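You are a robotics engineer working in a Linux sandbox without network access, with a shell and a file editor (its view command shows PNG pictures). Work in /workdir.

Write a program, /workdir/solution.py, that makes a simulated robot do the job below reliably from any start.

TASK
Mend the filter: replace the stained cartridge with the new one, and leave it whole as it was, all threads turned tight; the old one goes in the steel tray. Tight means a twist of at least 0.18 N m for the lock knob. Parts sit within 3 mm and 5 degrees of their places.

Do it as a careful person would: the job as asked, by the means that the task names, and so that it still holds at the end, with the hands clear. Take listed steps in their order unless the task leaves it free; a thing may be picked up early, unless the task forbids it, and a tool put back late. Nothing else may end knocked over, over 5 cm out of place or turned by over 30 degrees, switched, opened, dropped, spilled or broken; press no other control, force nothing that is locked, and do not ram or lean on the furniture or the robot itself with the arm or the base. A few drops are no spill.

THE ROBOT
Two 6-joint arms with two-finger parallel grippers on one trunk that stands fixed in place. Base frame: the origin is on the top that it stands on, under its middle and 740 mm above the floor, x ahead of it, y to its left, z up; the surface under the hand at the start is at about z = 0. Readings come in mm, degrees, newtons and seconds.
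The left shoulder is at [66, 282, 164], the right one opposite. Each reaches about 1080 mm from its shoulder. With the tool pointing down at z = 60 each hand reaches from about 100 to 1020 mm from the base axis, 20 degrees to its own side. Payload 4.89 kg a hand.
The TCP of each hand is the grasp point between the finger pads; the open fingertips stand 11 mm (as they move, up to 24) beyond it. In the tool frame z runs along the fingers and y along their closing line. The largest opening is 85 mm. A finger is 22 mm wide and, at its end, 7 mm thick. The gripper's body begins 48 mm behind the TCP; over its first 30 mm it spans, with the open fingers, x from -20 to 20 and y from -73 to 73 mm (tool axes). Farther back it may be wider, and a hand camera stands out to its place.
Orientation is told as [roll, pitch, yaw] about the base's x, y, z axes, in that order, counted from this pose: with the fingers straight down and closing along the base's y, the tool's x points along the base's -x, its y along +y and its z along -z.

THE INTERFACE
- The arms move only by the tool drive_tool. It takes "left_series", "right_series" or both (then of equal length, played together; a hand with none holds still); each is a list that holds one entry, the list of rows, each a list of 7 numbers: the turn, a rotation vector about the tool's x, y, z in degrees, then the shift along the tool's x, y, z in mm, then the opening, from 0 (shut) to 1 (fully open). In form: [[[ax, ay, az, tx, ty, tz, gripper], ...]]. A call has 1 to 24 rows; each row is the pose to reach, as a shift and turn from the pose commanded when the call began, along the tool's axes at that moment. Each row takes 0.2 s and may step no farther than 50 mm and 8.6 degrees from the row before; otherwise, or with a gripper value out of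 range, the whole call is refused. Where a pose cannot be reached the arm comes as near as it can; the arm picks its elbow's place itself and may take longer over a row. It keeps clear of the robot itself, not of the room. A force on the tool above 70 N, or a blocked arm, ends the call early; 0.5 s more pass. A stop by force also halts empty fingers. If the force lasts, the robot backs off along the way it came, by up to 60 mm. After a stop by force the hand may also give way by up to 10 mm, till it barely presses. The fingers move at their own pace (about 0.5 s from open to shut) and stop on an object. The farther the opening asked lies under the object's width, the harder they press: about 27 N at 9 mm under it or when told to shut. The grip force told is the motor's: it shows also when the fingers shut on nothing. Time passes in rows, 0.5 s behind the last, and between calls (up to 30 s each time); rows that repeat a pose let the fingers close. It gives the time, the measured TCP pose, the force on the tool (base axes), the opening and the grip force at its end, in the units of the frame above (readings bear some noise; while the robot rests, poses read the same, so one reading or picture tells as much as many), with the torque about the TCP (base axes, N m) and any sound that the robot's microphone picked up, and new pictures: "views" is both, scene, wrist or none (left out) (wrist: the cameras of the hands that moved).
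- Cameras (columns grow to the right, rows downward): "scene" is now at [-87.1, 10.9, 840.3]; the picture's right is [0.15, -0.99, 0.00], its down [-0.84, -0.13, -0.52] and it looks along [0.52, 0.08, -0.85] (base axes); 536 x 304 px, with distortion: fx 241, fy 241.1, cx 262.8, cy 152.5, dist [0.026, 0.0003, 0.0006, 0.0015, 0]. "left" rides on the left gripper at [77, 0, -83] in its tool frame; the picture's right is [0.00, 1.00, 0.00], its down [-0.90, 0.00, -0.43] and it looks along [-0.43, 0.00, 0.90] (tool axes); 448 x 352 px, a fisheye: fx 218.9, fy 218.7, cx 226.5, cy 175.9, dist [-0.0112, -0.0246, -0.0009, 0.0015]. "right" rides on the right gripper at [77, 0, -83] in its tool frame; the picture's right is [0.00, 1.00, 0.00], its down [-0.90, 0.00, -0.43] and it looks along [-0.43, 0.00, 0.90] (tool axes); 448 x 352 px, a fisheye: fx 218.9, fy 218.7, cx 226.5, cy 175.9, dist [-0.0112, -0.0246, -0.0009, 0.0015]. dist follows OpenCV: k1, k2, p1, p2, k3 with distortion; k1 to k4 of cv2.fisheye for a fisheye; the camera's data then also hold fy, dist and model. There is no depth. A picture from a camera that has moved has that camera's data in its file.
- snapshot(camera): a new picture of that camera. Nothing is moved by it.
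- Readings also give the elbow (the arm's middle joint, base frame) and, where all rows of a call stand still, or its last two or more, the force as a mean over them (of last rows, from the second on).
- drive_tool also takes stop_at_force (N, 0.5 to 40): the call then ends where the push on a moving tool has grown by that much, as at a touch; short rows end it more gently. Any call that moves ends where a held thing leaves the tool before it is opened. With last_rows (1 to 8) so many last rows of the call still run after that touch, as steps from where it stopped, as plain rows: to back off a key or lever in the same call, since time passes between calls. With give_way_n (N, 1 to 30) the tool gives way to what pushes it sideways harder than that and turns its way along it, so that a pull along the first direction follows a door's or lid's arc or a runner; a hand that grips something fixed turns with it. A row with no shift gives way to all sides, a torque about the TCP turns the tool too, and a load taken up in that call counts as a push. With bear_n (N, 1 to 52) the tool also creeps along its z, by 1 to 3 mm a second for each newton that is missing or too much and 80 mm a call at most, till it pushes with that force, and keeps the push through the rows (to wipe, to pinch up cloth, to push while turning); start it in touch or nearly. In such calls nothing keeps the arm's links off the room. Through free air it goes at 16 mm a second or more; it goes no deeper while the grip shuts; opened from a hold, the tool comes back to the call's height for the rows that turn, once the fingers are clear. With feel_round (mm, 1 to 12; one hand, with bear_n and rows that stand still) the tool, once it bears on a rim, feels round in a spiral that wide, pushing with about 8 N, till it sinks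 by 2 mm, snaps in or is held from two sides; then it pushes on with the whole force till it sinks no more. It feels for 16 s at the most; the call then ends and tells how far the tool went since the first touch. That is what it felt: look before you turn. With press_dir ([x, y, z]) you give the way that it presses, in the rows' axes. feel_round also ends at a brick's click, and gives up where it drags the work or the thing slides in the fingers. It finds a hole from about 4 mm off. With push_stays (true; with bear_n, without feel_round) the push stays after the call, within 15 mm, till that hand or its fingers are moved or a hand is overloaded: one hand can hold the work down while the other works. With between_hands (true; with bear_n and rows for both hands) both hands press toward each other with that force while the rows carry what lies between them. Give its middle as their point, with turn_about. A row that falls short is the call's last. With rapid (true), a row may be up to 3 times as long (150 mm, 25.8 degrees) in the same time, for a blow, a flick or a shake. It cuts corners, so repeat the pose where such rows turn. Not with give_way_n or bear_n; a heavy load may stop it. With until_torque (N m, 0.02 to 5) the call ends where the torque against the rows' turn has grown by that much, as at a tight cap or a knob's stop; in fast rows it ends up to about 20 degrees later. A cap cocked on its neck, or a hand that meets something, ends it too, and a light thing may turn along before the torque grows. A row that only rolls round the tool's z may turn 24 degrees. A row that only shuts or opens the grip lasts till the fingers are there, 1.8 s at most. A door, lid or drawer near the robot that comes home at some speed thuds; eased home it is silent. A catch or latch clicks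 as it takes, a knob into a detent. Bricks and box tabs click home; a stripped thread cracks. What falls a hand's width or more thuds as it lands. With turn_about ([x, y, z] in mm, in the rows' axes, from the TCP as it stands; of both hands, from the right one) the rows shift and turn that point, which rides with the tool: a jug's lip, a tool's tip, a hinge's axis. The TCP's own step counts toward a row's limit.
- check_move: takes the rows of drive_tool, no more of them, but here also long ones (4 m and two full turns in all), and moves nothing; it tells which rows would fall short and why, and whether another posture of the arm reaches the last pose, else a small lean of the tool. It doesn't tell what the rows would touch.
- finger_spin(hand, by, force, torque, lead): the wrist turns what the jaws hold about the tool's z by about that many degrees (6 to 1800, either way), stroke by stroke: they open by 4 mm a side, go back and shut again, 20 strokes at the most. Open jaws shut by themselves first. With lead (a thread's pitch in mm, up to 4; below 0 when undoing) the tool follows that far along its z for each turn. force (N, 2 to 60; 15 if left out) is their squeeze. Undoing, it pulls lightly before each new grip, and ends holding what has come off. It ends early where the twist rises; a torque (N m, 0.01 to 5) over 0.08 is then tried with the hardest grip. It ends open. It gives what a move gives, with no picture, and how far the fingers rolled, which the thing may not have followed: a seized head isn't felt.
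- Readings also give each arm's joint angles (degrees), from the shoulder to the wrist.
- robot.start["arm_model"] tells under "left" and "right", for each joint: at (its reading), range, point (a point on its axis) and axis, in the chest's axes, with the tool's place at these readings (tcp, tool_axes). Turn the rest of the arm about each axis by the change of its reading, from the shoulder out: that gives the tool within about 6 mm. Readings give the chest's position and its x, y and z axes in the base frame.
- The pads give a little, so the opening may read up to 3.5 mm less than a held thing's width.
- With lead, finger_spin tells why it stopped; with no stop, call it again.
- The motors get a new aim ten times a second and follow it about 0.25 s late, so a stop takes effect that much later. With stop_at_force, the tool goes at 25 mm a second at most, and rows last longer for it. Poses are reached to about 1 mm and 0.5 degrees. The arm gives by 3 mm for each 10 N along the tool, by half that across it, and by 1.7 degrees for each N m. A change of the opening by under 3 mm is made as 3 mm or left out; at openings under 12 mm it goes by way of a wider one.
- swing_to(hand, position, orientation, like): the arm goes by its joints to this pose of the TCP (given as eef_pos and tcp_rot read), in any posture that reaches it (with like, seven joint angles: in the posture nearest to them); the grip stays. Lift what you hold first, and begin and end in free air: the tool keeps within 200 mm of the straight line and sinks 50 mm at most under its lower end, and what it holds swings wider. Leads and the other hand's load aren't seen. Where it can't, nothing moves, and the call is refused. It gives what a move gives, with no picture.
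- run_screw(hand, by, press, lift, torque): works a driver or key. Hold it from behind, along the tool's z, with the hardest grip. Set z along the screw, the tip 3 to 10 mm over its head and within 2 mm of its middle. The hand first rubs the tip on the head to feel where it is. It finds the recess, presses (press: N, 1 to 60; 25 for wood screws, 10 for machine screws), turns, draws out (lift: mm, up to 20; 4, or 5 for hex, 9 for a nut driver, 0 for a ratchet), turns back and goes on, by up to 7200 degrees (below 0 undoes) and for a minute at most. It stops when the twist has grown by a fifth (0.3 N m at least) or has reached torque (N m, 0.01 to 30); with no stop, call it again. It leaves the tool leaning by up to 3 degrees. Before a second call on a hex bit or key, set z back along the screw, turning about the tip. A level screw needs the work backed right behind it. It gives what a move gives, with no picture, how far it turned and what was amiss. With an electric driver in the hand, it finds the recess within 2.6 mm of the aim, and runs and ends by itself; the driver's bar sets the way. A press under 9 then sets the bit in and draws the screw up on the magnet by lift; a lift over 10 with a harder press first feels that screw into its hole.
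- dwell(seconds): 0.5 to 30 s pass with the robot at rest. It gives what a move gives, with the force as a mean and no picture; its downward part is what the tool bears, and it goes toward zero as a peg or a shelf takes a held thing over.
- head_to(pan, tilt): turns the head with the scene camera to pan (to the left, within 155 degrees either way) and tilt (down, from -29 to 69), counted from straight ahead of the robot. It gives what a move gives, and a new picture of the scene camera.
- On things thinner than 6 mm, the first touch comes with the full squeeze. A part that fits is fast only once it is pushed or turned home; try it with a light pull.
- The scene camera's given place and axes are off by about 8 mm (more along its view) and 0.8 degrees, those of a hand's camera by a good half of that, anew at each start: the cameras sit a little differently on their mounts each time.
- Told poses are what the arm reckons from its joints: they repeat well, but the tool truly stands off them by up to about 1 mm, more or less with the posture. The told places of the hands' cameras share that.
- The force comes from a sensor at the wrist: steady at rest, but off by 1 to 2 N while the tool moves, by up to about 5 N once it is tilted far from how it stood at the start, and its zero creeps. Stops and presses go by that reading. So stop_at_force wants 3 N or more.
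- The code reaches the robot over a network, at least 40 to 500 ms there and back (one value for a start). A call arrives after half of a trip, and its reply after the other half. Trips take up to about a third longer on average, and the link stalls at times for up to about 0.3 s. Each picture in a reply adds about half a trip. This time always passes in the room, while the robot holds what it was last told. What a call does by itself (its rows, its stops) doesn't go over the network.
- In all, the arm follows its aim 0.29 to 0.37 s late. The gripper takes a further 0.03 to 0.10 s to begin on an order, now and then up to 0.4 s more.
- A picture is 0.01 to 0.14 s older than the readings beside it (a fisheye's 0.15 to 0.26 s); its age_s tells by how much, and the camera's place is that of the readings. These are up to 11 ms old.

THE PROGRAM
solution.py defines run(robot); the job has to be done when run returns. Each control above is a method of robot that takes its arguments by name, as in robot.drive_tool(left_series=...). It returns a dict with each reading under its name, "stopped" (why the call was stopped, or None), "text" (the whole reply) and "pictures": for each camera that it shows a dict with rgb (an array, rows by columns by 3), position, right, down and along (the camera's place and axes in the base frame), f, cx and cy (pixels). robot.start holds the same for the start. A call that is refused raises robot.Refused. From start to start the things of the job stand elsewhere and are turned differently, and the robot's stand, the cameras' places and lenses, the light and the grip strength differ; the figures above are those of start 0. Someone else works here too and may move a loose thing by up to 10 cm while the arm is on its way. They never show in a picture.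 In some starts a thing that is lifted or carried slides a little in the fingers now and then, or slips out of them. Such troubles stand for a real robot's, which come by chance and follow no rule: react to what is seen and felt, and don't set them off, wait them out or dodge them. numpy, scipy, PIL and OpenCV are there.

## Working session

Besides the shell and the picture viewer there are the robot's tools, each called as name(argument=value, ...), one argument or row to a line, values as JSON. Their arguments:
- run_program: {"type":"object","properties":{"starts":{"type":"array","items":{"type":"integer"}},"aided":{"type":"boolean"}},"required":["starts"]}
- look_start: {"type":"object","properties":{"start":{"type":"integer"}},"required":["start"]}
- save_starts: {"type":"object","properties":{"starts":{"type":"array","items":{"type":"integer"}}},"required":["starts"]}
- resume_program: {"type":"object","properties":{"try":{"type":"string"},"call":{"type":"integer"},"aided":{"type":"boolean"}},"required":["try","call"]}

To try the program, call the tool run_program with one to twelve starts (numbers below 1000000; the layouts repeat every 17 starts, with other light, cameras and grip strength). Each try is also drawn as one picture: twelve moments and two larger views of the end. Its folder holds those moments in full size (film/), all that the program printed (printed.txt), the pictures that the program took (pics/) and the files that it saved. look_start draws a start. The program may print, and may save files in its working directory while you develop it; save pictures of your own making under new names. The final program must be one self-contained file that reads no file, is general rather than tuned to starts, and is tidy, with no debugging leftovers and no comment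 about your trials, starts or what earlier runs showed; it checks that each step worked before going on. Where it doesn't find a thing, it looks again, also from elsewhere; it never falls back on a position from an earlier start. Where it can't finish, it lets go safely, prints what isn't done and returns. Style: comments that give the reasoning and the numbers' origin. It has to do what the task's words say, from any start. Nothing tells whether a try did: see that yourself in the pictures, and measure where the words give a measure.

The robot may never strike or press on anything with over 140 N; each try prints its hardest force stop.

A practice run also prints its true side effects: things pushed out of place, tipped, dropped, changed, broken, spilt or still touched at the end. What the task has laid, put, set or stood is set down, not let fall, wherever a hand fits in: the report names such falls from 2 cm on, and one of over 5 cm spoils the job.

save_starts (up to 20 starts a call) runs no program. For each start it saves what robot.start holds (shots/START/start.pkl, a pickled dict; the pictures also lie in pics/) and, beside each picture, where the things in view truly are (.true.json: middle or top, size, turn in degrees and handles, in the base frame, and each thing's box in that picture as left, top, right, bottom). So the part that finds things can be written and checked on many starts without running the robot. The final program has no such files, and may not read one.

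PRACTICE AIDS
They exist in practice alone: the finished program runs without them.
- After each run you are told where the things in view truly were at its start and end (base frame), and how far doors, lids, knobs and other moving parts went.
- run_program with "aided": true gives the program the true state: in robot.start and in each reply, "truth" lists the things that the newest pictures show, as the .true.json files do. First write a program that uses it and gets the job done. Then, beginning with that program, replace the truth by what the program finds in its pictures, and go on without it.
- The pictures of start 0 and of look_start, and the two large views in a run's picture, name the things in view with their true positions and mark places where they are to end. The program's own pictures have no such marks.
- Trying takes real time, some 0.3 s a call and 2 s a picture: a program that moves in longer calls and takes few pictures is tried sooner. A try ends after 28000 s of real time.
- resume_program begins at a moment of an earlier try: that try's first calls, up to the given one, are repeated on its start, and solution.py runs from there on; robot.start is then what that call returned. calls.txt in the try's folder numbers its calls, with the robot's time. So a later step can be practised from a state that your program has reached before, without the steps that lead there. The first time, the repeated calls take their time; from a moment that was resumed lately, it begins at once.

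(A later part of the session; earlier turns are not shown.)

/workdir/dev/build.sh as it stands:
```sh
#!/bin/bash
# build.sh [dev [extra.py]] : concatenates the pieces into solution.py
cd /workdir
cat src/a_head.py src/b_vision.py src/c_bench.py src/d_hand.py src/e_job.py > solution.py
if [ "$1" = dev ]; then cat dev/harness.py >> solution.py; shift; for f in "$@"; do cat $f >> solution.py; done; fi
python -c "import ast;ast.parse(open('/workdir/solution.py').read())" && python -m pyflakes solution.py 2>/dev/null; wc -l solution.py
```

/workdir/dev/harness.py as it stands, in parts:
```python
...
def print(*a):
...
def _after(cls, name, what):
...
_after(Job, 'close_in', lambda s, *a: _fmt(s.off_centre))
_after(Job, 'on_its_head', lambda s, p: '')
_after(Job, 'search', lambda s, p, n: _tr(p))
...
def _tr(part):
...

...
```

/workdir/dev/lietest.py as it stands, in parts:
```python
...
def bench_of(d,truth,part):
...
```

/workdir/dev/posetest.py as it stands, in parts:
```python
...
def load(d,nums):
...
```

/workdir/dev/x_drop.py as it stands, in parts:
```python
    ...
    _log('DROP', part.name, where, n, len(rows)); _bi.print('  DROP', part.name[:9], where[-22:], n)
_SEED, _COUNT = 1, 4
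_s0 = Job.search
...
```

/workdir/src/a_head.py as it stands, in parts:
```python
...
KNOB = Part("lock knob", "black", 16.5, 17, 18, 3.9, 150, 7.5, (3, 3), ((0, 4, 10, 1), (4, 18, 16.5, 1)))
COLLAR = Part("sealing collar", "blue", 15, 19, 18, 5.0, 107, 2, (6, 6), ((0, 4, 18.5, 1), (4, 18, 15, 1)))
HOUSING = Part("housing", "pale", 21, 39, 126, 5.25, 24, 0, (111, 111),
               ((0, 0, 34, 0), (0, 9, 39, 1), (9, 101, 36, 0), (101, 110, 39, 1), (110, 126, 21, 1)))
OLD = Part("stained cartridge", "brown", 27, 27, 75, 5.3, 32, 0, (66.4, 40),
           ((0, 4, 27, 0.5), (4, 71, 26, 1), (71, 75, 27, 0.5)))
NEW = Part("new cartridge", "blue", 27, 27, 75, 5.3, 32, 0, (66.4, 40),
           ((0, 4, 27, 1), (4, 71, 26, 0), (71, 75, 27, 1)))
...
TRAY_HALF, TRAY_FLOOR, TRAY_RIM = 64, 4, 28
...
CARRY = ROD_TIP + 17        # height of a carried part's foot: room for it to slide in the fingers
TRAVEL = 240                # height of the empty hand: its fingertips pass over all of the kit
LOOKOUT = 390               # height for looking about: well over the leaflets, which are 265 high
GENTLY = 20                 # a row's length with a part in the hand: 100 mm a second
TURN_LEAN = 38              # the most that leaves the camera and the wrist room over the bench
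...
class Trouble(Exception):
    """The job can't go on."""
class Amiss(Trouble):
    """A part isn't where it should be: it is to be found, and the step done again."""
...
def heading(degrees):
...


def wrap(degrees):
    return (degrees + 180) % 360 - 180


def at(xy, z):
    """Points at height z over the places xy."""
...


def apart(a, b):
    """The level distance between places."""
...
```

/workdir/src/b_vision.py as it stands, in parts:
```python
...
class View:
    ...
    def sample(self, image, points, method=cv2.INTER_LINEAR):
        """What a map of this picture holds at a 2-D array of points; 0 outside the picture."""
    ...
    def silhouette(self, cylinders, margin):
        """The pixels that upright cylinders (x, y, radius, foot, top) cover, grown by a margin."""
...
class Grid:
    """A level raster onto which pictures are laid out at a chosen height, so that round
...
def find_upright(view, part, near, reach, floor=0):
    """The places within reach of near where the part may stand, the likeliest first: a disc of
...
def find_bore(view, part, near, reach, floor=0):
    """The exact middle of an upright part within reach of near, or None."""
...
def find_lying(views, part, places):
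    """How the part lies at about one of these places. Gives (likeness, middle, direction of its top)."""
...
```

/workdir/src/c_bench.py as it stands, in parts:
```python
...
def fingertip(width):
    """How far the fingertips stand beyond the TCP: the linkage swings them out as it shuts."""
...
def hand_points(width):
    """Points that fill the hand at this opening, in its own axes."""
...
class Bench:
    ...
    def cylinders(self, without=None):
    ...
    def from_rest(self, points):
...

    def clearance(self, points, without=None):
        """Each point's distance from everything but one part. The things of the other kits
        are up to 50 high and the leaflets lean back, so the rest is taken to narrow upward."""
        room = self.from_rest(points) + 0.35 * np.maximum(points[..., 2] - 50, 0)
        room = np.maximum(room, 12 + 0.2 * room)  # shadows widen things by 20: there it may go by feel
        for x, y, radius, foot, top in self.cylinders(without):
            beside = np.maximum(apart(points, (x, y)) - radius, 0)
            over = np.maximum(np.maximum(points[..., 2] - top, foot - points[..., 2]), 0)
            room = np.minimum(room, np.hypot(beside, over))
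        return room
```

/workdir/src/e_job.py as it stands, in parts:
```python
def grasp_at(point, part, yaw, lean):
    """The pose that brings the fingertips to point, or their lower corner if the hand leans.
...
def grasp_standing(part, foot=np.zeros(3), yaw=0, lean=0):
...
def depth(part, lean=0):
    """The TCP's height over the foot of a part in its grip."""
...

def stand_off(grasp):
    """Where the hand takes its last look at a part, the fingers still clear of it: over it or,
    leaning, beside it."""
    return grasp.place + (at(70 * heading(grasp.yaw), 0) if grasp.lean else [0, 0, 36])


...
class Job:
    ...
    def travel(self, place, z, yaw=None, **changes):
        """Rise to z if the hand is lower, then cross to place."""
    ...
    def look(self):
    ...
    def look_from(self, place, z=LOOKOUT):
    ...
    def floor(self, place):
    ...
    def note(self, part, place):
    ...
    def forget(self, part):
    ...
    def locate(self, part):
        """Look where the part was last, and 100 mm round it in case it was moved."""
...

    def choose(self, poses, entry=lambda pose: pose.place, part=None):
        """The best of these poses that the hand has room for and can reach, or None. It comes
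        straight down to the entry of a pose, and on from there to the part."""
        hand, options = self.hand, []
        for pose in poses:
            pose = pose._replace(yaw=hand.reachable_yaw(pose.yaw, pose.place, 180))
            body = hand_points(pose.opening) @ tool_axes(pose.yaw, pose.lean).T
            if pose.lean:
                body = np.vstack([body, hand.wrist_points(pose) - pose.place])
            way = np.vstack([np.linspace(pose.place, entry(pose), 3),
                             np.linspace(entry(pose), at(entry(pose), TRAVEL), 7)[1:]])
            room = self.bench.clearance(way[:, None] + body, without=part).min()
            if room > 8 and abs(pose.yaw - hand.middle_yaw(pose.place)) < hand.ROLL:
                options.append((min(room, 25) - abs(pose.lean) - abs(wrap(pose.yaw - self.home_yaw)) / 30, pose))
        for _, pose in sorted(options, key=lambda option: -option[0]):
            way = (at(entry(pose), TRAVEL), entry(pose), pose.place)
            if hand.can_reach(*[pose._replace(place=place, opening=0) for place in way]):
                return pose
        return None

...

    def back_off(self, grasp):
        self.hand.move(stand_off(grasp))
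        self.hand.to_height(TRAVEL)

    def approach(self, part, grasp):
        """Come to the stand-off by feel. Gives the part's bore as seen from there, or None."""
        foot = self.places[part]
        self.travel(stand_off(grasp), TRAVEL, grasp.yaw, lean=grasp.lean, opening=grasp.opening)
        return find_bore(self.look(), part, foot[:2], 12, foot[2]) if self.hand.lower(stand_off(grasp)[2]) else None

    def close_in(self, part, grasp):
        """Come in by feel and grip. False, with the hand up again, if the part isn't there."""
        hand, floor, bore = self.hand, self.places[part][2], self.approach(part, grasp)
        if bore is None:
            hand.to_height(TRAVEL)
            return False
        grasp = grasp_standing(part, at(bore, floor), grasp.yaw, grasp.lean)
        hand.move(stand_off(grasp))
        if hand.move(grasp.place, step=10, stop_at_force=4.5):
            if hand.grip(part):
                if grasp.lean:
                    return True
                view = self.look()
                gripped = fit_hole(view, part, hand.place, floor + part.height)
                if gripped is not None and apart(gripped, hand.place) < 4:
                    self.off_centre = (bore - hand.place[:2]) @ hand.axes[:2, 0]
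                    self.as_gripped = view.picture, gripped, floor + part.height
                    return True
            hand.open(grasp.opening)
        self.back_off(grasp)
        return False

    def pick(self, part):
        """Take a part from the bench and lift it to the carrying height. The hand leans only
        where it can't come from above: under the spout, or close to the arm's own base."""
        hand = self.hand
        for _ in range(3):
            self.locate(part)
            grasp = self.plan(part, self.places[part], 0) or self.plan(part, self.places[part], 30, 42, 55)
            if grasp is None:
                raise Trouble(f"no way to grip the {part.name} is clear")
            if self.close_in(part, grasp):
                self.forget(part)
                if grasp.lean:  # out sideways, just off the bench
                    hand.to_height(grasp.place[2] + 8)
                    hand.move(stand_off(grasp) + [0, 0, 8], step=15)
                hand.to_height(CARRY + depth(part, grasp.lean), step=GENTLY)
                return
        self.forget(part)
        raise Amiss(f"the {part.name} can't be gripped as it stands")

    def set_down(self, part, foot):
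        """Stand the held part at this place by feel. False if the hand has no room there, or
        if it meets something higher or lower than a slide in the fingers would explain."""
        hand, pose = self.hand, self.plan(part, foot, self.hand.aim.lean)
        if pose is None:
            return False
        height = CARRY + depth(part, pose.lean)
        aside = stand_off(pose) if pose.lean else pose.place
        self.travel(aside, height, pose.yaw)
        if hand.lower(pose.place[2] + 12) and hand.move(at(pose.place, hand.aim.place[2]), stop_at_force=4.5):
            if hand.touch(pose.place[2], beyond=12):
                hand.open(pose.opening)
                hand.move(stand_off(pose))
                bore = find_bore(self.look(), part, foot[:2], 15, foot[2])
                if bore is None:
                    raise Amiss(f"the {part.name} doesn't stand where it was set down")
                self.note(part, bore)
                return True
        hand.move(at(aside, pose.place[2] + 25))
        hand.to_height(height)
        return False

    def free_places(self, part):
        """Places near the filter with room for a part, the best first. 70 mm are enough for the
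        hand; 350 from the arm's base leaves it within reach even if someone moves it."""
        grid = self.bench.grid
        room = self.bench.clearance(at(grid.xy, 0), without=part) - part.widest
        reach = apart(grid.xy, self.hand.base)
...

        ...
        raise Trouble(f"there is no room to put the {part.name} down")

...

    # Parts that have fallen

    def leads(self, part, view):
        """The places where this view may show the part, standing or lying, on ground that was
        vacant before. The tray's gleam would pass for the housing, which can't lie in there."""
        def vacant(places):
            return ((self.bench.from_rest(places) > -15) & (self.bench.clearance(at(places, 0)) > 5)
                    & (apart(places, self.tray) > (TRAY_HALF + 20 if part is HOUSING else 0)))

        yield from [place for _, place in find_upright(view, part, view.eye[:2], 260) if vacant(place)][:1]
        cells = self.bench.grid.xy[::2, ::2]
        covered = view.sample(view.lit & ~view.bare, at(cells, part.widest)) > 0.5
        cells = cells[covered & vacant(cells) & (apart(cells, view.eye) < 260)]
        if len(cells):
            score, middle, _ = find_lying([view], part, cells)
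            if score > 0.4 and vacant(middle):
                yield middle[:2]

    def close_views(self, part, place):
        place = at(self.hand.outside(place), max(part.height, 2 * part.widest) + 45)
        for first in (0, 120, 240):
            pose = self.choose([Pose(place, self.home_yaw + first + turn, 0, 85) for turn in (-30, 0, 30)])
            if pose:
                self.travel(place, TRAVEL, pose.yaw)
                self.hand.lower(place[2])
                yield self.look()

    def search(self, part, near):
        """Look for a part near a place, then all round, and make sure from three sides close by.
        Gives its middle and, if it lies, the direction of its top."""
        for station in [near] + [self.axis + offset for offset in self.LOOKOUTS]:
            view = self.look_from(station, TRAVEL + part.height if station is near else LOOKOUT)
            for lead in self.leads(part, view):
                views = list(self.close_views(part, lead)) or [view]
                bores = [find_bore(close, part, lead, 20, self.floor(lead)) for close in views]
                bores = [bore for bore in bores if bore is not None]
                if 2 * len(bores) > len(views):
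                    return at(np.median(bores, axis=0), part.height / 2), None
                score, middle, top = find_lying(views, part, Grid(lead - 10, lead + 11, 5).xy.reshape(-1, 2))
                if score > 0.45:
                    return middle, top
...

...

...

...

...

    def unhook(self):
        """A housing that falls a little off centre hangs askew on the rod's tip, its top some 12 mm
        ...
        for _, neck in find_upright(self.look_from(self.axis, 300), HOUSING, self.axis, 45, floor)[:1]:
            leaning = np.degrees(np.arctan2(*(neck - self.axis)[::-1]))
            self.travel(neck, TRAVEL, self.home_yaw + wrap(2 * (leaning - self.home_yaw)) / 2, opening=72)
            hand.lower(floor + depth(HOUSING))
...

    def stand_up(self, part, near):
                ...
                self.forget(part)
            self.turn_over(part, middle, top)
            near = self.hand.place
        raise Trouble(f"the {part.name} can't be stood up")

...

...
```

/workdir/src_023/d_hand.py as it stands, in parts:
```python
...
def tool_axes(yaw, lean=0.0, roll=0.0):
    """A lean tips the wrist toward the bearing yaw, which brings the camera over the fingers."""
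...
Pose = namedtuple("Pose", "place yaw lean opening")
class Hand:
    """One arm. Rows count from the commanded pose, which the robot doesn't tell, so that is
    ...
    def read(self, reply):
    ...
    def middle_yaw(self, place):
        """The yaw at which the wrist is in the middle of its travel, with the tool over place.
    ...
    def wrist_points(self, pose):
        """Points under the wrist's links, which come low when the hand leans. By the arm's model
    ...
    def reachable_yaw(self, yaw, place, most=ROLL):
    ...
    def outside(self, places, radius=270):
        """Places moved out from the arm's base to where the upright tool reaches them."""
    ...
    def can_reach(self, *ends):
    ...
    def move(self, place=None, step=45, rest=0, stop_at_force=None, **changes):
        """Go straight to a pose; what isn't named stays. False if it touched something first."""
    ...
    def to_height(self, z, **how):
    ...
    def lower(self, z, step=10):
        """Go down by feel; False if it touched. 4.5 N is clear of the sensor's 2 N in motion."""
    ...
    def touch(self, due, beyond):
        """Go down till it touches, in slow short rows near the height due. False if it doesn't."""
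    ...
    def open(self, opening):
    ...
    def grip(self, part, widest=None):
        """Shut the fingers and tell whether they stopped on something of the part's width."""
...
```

```bash
cd /workdir && cat > dev/gfam.py <<'EOF'
import pickle,glob,numpy as np,re,sys
exec(open('/workdir/dev/lietest.py').read().split('def one')[0])
class R: pass
r=R(); r.start=pickle.load(open('shots/0/start.pkl','rb')); hand=Hand(r,'left')
def room(b,pose,entry,part):
    body=hand_points(pose.opening)@tool_axes(pose.yaw,pose.lean).T
    if pose.lean: body=np.vstack([body,hand.wrist_points(pose)-pose.place])
    way=np.vstack([np.linspace(pose.place,entry,3),np.linspace(entry,at(entry,TRAVEL),7)[1:]])
    return b.clearance(way[:,None]+body,without=part).min()
for d,part,mid,top in [('runs/025_start1',COLLAR,(403,-49,17),(.43,-.87)),('runs/025_start5',NEW,(421,379,27),(.66,.75)),('runs/025_start8',COLLAR,(338,-16,9),None),('runs/024_start4',NEW,(494,-58,27),(0,1)),('runs/024_start5',OLD,(136,604,27),(.93,.36))]:
    x=pickle.load(open(sorted(glob.glob(d+'/*search.pkl'))[-1],'rb')); b=bench_of(d,x['truth'],part); mid=np.array(mid,float)
    be=0 if top is None else np.degrees(np.arctan2(top[1],top[0]))
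    print(d,part.name,'bearing',round(be),'from_rest',b.from_rest(mid))
    for lean in (0,20,38,-38):
        for spare in (22,10):
            out=[]
            for turn in range(0,360,30):
                sh=part._replace(radius=part.height/2) if turn%180==90 and part.height>20 else part
                p=grasp_at(at(mid,max(mid[2]-14,3)),sh,be+turn,lean); p=p._replace(opening=min(85,2*sh.radius+spare))
                e=p.place+(at(50*heading(be+turn),0)*np.sign(lean))
                ok=abs(wrap(p.yaw-hand.middle_yaw(p.place)))<162
                out.append(f'{room(b,p,e,part):4.0f}'+(' ' if ok else '*'))
            print(f'  lean {lean:3d} spare {spare}',*out)
EOF
python dev/gfam.py
```

```text
runs/025_start1 sealing collar bearing -64 from_rest 83.95729705635705
  lean   0 spare 22    0     0     0     0     0     0     0     0*    0     0     0     0 
  lean   0 spare 10    0     0     0     0     0     0     0     0*    0     0     0     0 
  lean  20 spare 22    7     0     0     0     0     0     0     0*    0     0     0     0 
  lean  20 spare 10    6     0     0     0     0     0     0     0*    0     0     0     0 
  lean  38 spare 22    8    -2    -1    -7    -2     0     0     0*    0     0     1     1 
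  lean  38 spare 10    8    -2    -1    -7    -2     0     0     0*    0     0     1     1 
  lean -38 spare 22    0     0     0     0    13     3     9    -4*   -1    -7    -2     0 
  lean -38 spare 10    0     0     0     0    13     3     9    -4*   -1    -7    -2     0 
runs/025_start5 new cartridge bearing 49 from_rest 18.310649096397995
  lean   0 spare 22    0     5     3     3     8     0*    0     5     0     0     9     0 
  lean   0 spare 10    0     5     4     3     8     0*    0     5     0     0     9     0 
  lean  20 spare 22   -1    -1     0     0     0     0*    5     5     0     0    -2    -1 
  lean  20 spare 10   -1     0     0     0     0     0*    5     5     0     0    -2    -1 
  lean  38 spare 22   -5    -3     0     0    -2     1*   10     2     5     0    -5    -6 
  lean  38 spare 10   -5    -2     0     0    -2     1*    9     2     5     0    -3    -6 
  lean -38 spare 22   10     2     5     0    -5   -12*  -10    -3     0     0    -2     1 
  lean -38 spare 10    9     2     5     0    -3   -12*  -10    -2     0     0    -2     1 
runs/025_start8 sealing collar bearing 0 from_rest 116.90997143244743
  lean   0 spare 22    0     0     8     0     0*    0*    0     0     0     0     0     0 
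  lean   0 spare 10    0     0     2     0     0*    0*    0     0     0     0     0     0 
  lean  20 spare 22    0     0     0     0     0*    0*    0     0     0     0     0     0 
  lean  20 spare 10    0     0     0     0     0*    0*    0     0     0     0     0     0 
  lean  38 spare 22   -4     0     0     0     0*    0*    0     0     0     0     0     0 
  lean  38 spare 10   -4     0     0     0     0*    0*    0     0     0     0     0     0 
  lean -38 spare 22    0     0     0     0     0*    0*   -5     0     0     0     0     0 
  lean -38 spare 10    0     0     0     0     0*    0*   -5     0     0     0     0     0 
runs/024_start4 new cartridge bearing 90 from_rest -4.346617202281493
  lean   0 spare 22   -1    -1     2*   -5    -3    -0    -1    -1     0     4     4    -0 
  lean   0 spare 10   -0    -1     2*   -5    -3    -0    -0    -1     0     4     4    -0 
  lean  20 spare 22   -1     0     0*    0     0     0    -1    -3    -8    -5    -5    -6 
  lean  20 spare 10   -0     0     0*    0     0     1    -0    -3    -7    -5    -5    -5 
  lean  38 spare 22   -1     0     0*    0     0     2    -1    -4    -9    -8    -8    -8 
  lean  38 spare 10   -0     0     0*    0     0     2     0    -3    -8    -8    -8    -8 
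  lean -38 spare 22   -1    -4    -9*  -10    -9   -10    -1     0     0     0     0     2 
  lean -38 spare 10    0    -3    -8*  -10    -9   -10    -0     0     0     0     0     2 
runs/024_start5 stained cartridge bearing 21 from_rest 107.48473226684212
  lean   0 spare 22   10    30    21     0     0     0    10    30    21     0*    0     0 
  lean   0 spare 10    9    27    21     0     0     0     9    27    21     0*    0     0 
  lean  20 spare 22    0     4     0     0     0     0     1     9     7     0*    0     0 
  lean  20 spare 10    0     1     0     0     0     0     1     9     7     0*    0     0 
  lean  38 spare 22    0     1     1     0     0     0     0    -4    -3    -3*    0     0 
  lean  38 spare 10    0     0     0     0     0     0     0    -4    -3    -3*    0     0 
  lean -38 spare 22    0    -4    -3    -3     0     0     0     1     1     0*    0     0 
  lean -38 spare 10    0    -4    -3    -3     0     0     0     0     0     0*    0     0 
```

```bash
cd /workdir && python - <<'EOF'
p='src/c_bench.py'; s=open(p).read()
old=s[s.index('    def clearance(self'):]
new='''    def from_things(self, points, without=None):
        room = np.inf
        for x, y, radius, foot, top in self.cylinders(without):
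            beside = np.maximum(apart(points, (x, y)) - radius, 0)
            over = np.maximum(np.maximum(points[..., 2] - top, foot - points[..., 2]), 0)
            room = np.minimum(room, np.hypot(beside, over))
        return room

    def clearance(self, points, without=None):
        """Each point's distance from everything but one part. The things of the other kits
        are up to 50 high and the leaflets lean back, so the rest is taken to narrow upward."""
        room = self.from_rest(points) + 0.35 * np.maximum(points[..., 2] - 50, 0)
        room = np.maximum(room, 12 + 0.2 * room)  # shadows widen things by 20: there it may go by feel
        return np.minimum(room, self.from_things(points, without))
'''
s=s.replace(old,new)
open(p,'w').write(s)

p='src/e_job.py'; s=open(p).read()
s=s.replace('''    return grasp.place + (at(70 * heading(grasp.yaw), 0) if grasp.lean else [0, 0, 36])''',
'''    return grasp.place + (at(70 * np.sign(grasp.lean) * heading(grasp.yaw), 0) if grasp.lean else [0, 0, 36])''')
old=s[s.index('    def choose(self'):s.index('    def back_off(')]
new='''    def choose(self, poses, part=None, least=8):
        """The best of these poses that the hand can reach with this much room to spare, or None.
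        It comes straight down to the stand-off of a pose, and on from there to the part."""
        hand, options = self.hand, []
        for pose in poses:
            pose = pose._replace(yaw=hand.reachable_yaw(pose.yaw, pose.place, 180))
            body = hand_points(pose.opening) @ tool_axes(pose.yaw, pose.lean).T
            if pose.lean:
                body = np.vstack([body, hand.wrist_points(pose) - pose.place])
            way = [at(stand_off(pose), TRAVEL), stand_off(pose), pose.place]
            swept = np.vstack([np.linspace(*way[:2], 7), np.linspace(*way[1:], 3)[1:]])[:, None] + body
            room = self.bench.clearance(swept, without=part).min()
            if room > least and abs(pose.yaw - hand.middle_yaw(pose.place)) < hand.ROLL:
                options.append((min(room, 25) - abs(pose.lean) - abs(wrap(pose.yaw - self.home_yaw)) / 30, pose, way))
        for _, pose, way in sorted(options, key=lambda option: -option[0]):
            if hand.can_reach(*[pose._replace(place=place, opening=0) for place in way]):
                return pose
        return None

    def plan(self, part, foot, *leans, least=8):
        """The pose for gripping a part that stands with its foot at this place, or None."""
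        yaws = self.home_yaw + np.arange(0, 360, 15)
        return self.choose([grasp_standing(part, foot, yaw, lean) for lean in leans for yaw in yaws], part, least)

    def come_to(self, grasp):
        """Come to the stand-off by feel. False if the hand touches something on the way down."""
        self.travel(stand_off(grasp), TRAVEL, grasp.yaw, lean=grasp.lean, opening=grasp.opening)
        return self.hand.lower(stand_off(grasp)[2])

'''
s=s.replace(old,new)
old=s[s.index('    def approach(self'):s.index('    def close_in(')]
new='''    def lift(self, part, grasp):
        hand = self.hand
        if grasp.lean:  # out sideways, just off the bench
            hand.to_height(grasp.place[2] + 8)
            hand.move(stand_off(grasp) + [0, 0, 8], step=GENTLY)
        hand.to_height(CARRY + depth(part, abs(grasp.lean)), step=GENTLY)

    def approach(self, part, grasp):
        """Gives the part's bore as seen from the stand-off, or None."""
        foot = self.places[part]
        return find_bore(self.look(), part, foot[:2], 12, foot[2]) if self.come_to(grasp) else None

'''
s=s.replace(old,new)
old=s[s.index('    def pick(self'):s.index('    def set_down(')]
new='''    def pick(self, part):
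        """Take a part from the bench and lift it to the carrying height. The hand leans only
        where it can't come from above: under the spout, or close to the arm's own base."""
        for _ in range(3):
            self.locate(part)
            foot = self.places[part]
            grasp = (self.plan(part, foot, 0) or self.plan(part, foot, 30, 42, 55)
                     or self.plan(part, foot, 0, 20, 30, 42, least=2))
            if grasp is None:
                raise Trouble(f"no way to grip the {part.name} is clear")
            if self.close_in(part, grasp):
                self.forget(part)
                return self.lift(part, grasp)
        self.forget(part)
        raise Amiss(f"the {part.name} can't be gripped as it stands")

'''
s=s.replace(old,new)
old=s[s.index('    # Parts that have fallen'):s.index('    def unhook(self')]
new='''    # Parts that have fallen

    def close_views(self, part, place):
        """Look from three sides, as far as the hand has room."""
        place = at(self.hand.outside(place), max(part.height, 2 * part.widest) + 45)
        for first in (0, 120, 240):
            pose = self.choose([Pose(place, self.home_yaw + first + turn, 0, 85) for turn in (-30, 0, 30)])
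            if pose:
                self.travel(place, TRAVEL, pose.yaw)
                self.hand.lower(place[2])
                yield self.look()

    def vacant(self, part, places):
        """Whether the part's middle could be over these places: nothing was there before."""
        room = self.bench.from_things(at(places, part.widest))
        return (self.bench.from_rest(places) > -15) & (room > part.widest - 12)

    def leads(self, part, view):
        """The places where this view may show the part, and whether it seems to lie there."""
        yield from [(place, False) for _, place in find_upright(view, part, view.eye[:2], 260)
                    if self.vacant(part, place)][:1]
        cells = self.bench.grid.xy[::2, ::2]
        covered = view.sample(view.lit & ~view.bare, at(cells, part.widest)) > 0.5
        cells = cells[covered & self.vacant(part, cells) & (apart(cells, view.eye) < 260)]
        place = self.lying_in([view], part, cells) if len(cells) else None
        if place:
            yield place[0][:2], True

    def lying_in(self, views, part, places):
        """The middle of the part and the direction of its top, if it lies at one of these places.
        Where it does, the likeness is 0.55 and more."""
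        for view in views:
            view.known = view.silhouette(self.bench.cylinders(), 5)
        score, middle, top = find_lying(views, part, places)
        ends = middle + np.array([[-0.35], [0], [0.35]]) * part.height * top
        in_tray = apart(middle, self.tray) < TRAY_HALF and part is HOUSING  # too long for it: that is its gleam
        return (middle, top) if score > 0.45 and self.vacant(part, ends).all() and not in_tray else None

    def search(self, part, near):
        """Look for a part near a place, then all round, and make sure from close by.
        Gives its middle and, if it lies, the direction of its top."""
        for station in [near] + [self.axis + offset for offset in self.LOOKOUTS]:
            view = self.look_from(station, TRAVEL + part.height if station is near else LOOKOUT)
            for lead, lies in self.leads(part, view):
                views = list(self.close_views(part, lead)) or [view]
                bores = [find_bore(close, part, lead, 20, self.floor(lead)) for close in views]
                bores = [bore for bore in bores if bore is not None]
                if 2 * len(bores) > len(views):
                    return at(np.median(bores, axis=0), part.height / 2), None
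                found = lies and self.lying_in(views, part, Grid(lead - 10, lead + 11, 5).xy.reshape(-1, 2))
                if found:
                    return found
        raise Trouble(f"the {part.name} is nowhere in sight")

    def on_its_head(self, part):
        """The knob and the collar show a bore at either end. With a fingertip to each side of
        the narrow end, the hand comes down farther if that end is up."""
        grasp = part in (KNOB, COLLAR) and self.plan(part, self.places[part], 0, least=2)
        if not grasp:
            return False
        start, end, radius, _ = min(part.shape, key=lambda stretch: stretch[2])
        gap = 2 * radius + 4
        level = self.places[part][2] + part.height + fingertip(gap)
        self.travel(grasp.place, TRAVEL, grasp.yaw, lean=0, opening=gap)
        self.hand.touch(level, beyond=end - start)
        narrow_end_up = self.hand.place[2] < level - (end - start) / 2
        self.hand.to_height(TRAVEL)
        return narrow_end_up == (start == 0)

    def grip_fallen(self, part, grasp):
        """Its width depends on how it rests, so anything between its least and its most will do."""
        hand = self.hand
        if self.come_to(grasp):
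            hand.move(grasp.place, step=5, stop_at_force=4.5)
            if hand.grip(part, max(part.widest, part.height / 2)):
                return self.lift(part, grasp)
            hand.open(grasp.opening)
            hand.move(stand_off(grasp))
        raise Amiss(f"the fallen {part.name} isn't between the fingers")

    def lay_down(self, part, height, lean, twist=0):
        """Put the held part on free bench by feel, with the fingertips about this high, and
        so that a leaning hand turned by twist from this one has room there too."""
        hand, carry = self.hand, self.hand.aim.place[2]
        for place in self.free_places(part._replace(widest=max(part.widest, part.height / 2))):
            for yaw in self.home_yaw + np.arange(0, 360, 30):
                later = grasp_at(at(place, height), part, yaw + twist, lean or TURN_LEAN)
                pose = self.choose([later]) and self.choose([grasp_at(at(place, height), part, yaw, lean)])
                if pose:
                    self.travel(pose.place, carry, pose.yaw, lean=lean)
                    if hand.lower(pose.place[2] + 20):
                        hand.touch(pose.place[2] + 8, beyond=20)
                        hand.open(max(2 * part.widest, hand.width) + 16)
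                        return hand.to_height(TRAVEL, step=GENTLY)
                    break
        raise Trouble(f"there is no room to put the {part.name} down")

    def turn_over(self, part, middle, top):
        """Grip a part with the hand leaning one way and let go with it leaning the other way: one
        that lies comes to stand, one on its head (top is None) comes to lie. The part settles by
        itself through the last 14 degrees. False if the hand has no room for that."""
        if top is None:
            along, hold, bearings = part.widest, middle, range(0, 360, 15)
        else:
            along = part.grip[1] + 10  # the fingers' upper corner then comes to where they grip a standing part
            hold, bearings = middle + (along - part.height / 2) * top, [bearing_of(top)]
        grasp = self.choose([grasp_at(under(hold), part, bearing + flip, lean) for bearing in bearings
                             for flip, lean in ((0, TURN_LEAN), (180, -TURN_LEAN))])
        if grasp:
            self.grip_fallen(part, grasp)
            self.lay_down(part, max(along - 14, 3), -grasp.lean)
        return bool(grasp)

    def move_out(self, part, middle, top):
        """Take a fallen part to free bench as it lies, by its sides or, if it has rolled against
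        something, by its ends. The fingers square it up from as much as 30 degrees."""
        bearing = 0 if top is None else bearing_of(top)
        sides, ends = part._replace(radius=part.widest + 4), part._replace(radius=part.height / 2)
        leans = (0,) if part is HOUSING else (0, TURN_LEAN, -TURN_LEAN)  # the palm would meet the housing
        poses = [grasp_at(under(middle), sides, bearing + turn, lean)
                 for turn in (-30, 0, 30, 150, 180, 210) for lean in leans]
        if part in (OLD, NEW):
            poses += [grasp_at(under(middle), ends, bearing + turn, 0) for turn in (-90, 90)]
        grasp = self.choose(poses) or self.choose(poses, least=1)
        if grasp is None:
            raise Trouble(f"no way to grip the fallen {part.name} is clear")
        self.grip_fallen(part, grasp)
        self.lay_down(part, under(middle)[2], grasp.lean, 90 * round((bearing - grasp.yaw) / 90))

'''
s=s.replace(old,new)
s=s.replace('''            self.turn_over(part, middle, top)
''','''            if not self.turn_over(part, middle, top):
                self.move_out(part, middle, top)
''')
s=s.replace('''            leaning = np.degrees(np.arctan2(*(neck - self.axis)[::-1]))
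            self.travel(neck, TRAVEL, self.home_yaw + wrap(2 * (leaning - self.home_yaw)) / 2, opening=72)''',
'''            turn = wrap(2 * (bearing_of(neck - self.axis) - self.home_yaw)) / 2
            self.travel(neck, TRAVEL, self.home_yaw + turn, opening=72)''')
s=s.replace('''def stand_off(grasp):''','''def under(middle):
    """Where the fingertips go to hold a fallen part: well under its middle, but off the bench."""
    return at(middle, max(middle[2] - 14, 3))


def stand_off(grasp):''')
open(p,'w').write(s)
p='src/a_head.py'; s=open(p).read()
s=s.replace('''def wrap(degrees):''','''def bearing_of(direction):
    return np.degrees(np.arctan2(direction[1], direction[0]))


def wrap(degrees):''')
open(p,'w').write(s)
p='dev/harness.py'; s=open(p).read()
s=s.replace("_after(Job, 'on_its_head', lambda s, p: '')","_after(Job, 'on_its_head', lambda s, p: _tr(p))")
open(p,'w').write(s)
EOF
grep -n "def lay_down" -A16 src/e_job.py | head -3; sed -i 's/_SEED, _COUNT = 1, 4/_SEED, _COUNT = 1, 4/' dev/x_drop.py; dev/build.sh dev dev/x_drop.py
```

```text
381:    def lay_down(self, part, height, lean, twist=0):
382-        """Put the held part on free bench by feel, with the fingertips about this high, and
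383-        so that a leaning hand turned by twist from this one has room there too."""
1493 solution.py
```

```bash
cd /workdir && python - <<'EOF'
p='src/e_job.py'; s=open(p).read()
old=s[s.index('    def set_down(self'):s.index('    def free_places(')]
new='''    def put(self, pose, slack):
        """Bring the held part to rest by feel, let go and stand off. False, with the part lifted
        again, if it doesn't come to rest within slack of the pose's height."""
        hand, carry, z = self.hand, self.hand.aim.place[2], pose.place[2]
        aside = stand_off(pose) if pose.lean else pose.place
        self.travel(aside, carry, pose.yaw, lean=pose.lean)
        if (hand.lower(z + slack) and hand.move(at(pose.place, z + slack), stop_at_force=4.5)
                and hand.touch(z, beyond=slack)):
            hand.open(pose.opening)
            hand.move(stand_off(pose), GENTLY)
            return True
        hand.move(at(aside, max(hand.place[2], z + slack) + 10), GENTLY)
        hand.to_height(carry, step=GENTLY)
        return False

    def set_down(self, part, foot):
        """Stand the held part at this place, if the hand has room there, and see that it stands.
        It may have slid by 12 mm in the fingers."""
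        pose = self.plan(part, foot, self.hand.aim.lean)
        if not pose or not self.put(pose, slack=12):
            return False
        bore = find_bore(self.look(), part, foot[:2], 15, foot[2])
        if bore is None:
            raise Amiss(f"the {part.name} doesn't stand where it was set down")
        self.note(part, bore)
        return True

'''
s=s.replace(old,new)
old=s[s.index('    def lay_down(self'):s.index('    def turn_over(')]
new='''    def lay_down(self, part, height, lean, twist=0):
        """Put the held part on free bench, with the fingertips about this high, and so that
        a leaning hand that is turned from this one by twist has room there too."""
        opening = max(2 * part.widest, self.hand.width) + 16
        for place in self.free_places(part._replace(widest=max(part.widest, part.height / 2))):
            point = at(place, height + 4)
            poses = (self.choose([grasp_at(point, part, yaw, lean)._replace(opening=min(opening, 85))])
                     for yaw in self.home_yaw + np.arange(0, 360, 30)
                     if self.choose([grasp_at(point, part, yaw + twist, lean or TURN_LEAN)]))
            pose = next(filter(None, poses), None)
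            if pose and self.put(pose, slack=16):
                return self.hand.to_height(TRAVEL)
        raise Trouble(f"there is no room to put the {part.name} down")

'''
s=s.replace(old,new)
open(p,'w').write(s)
EOF
dev/build.sh dev dev/x_drop.py
```

```text
1495 solution.py
```

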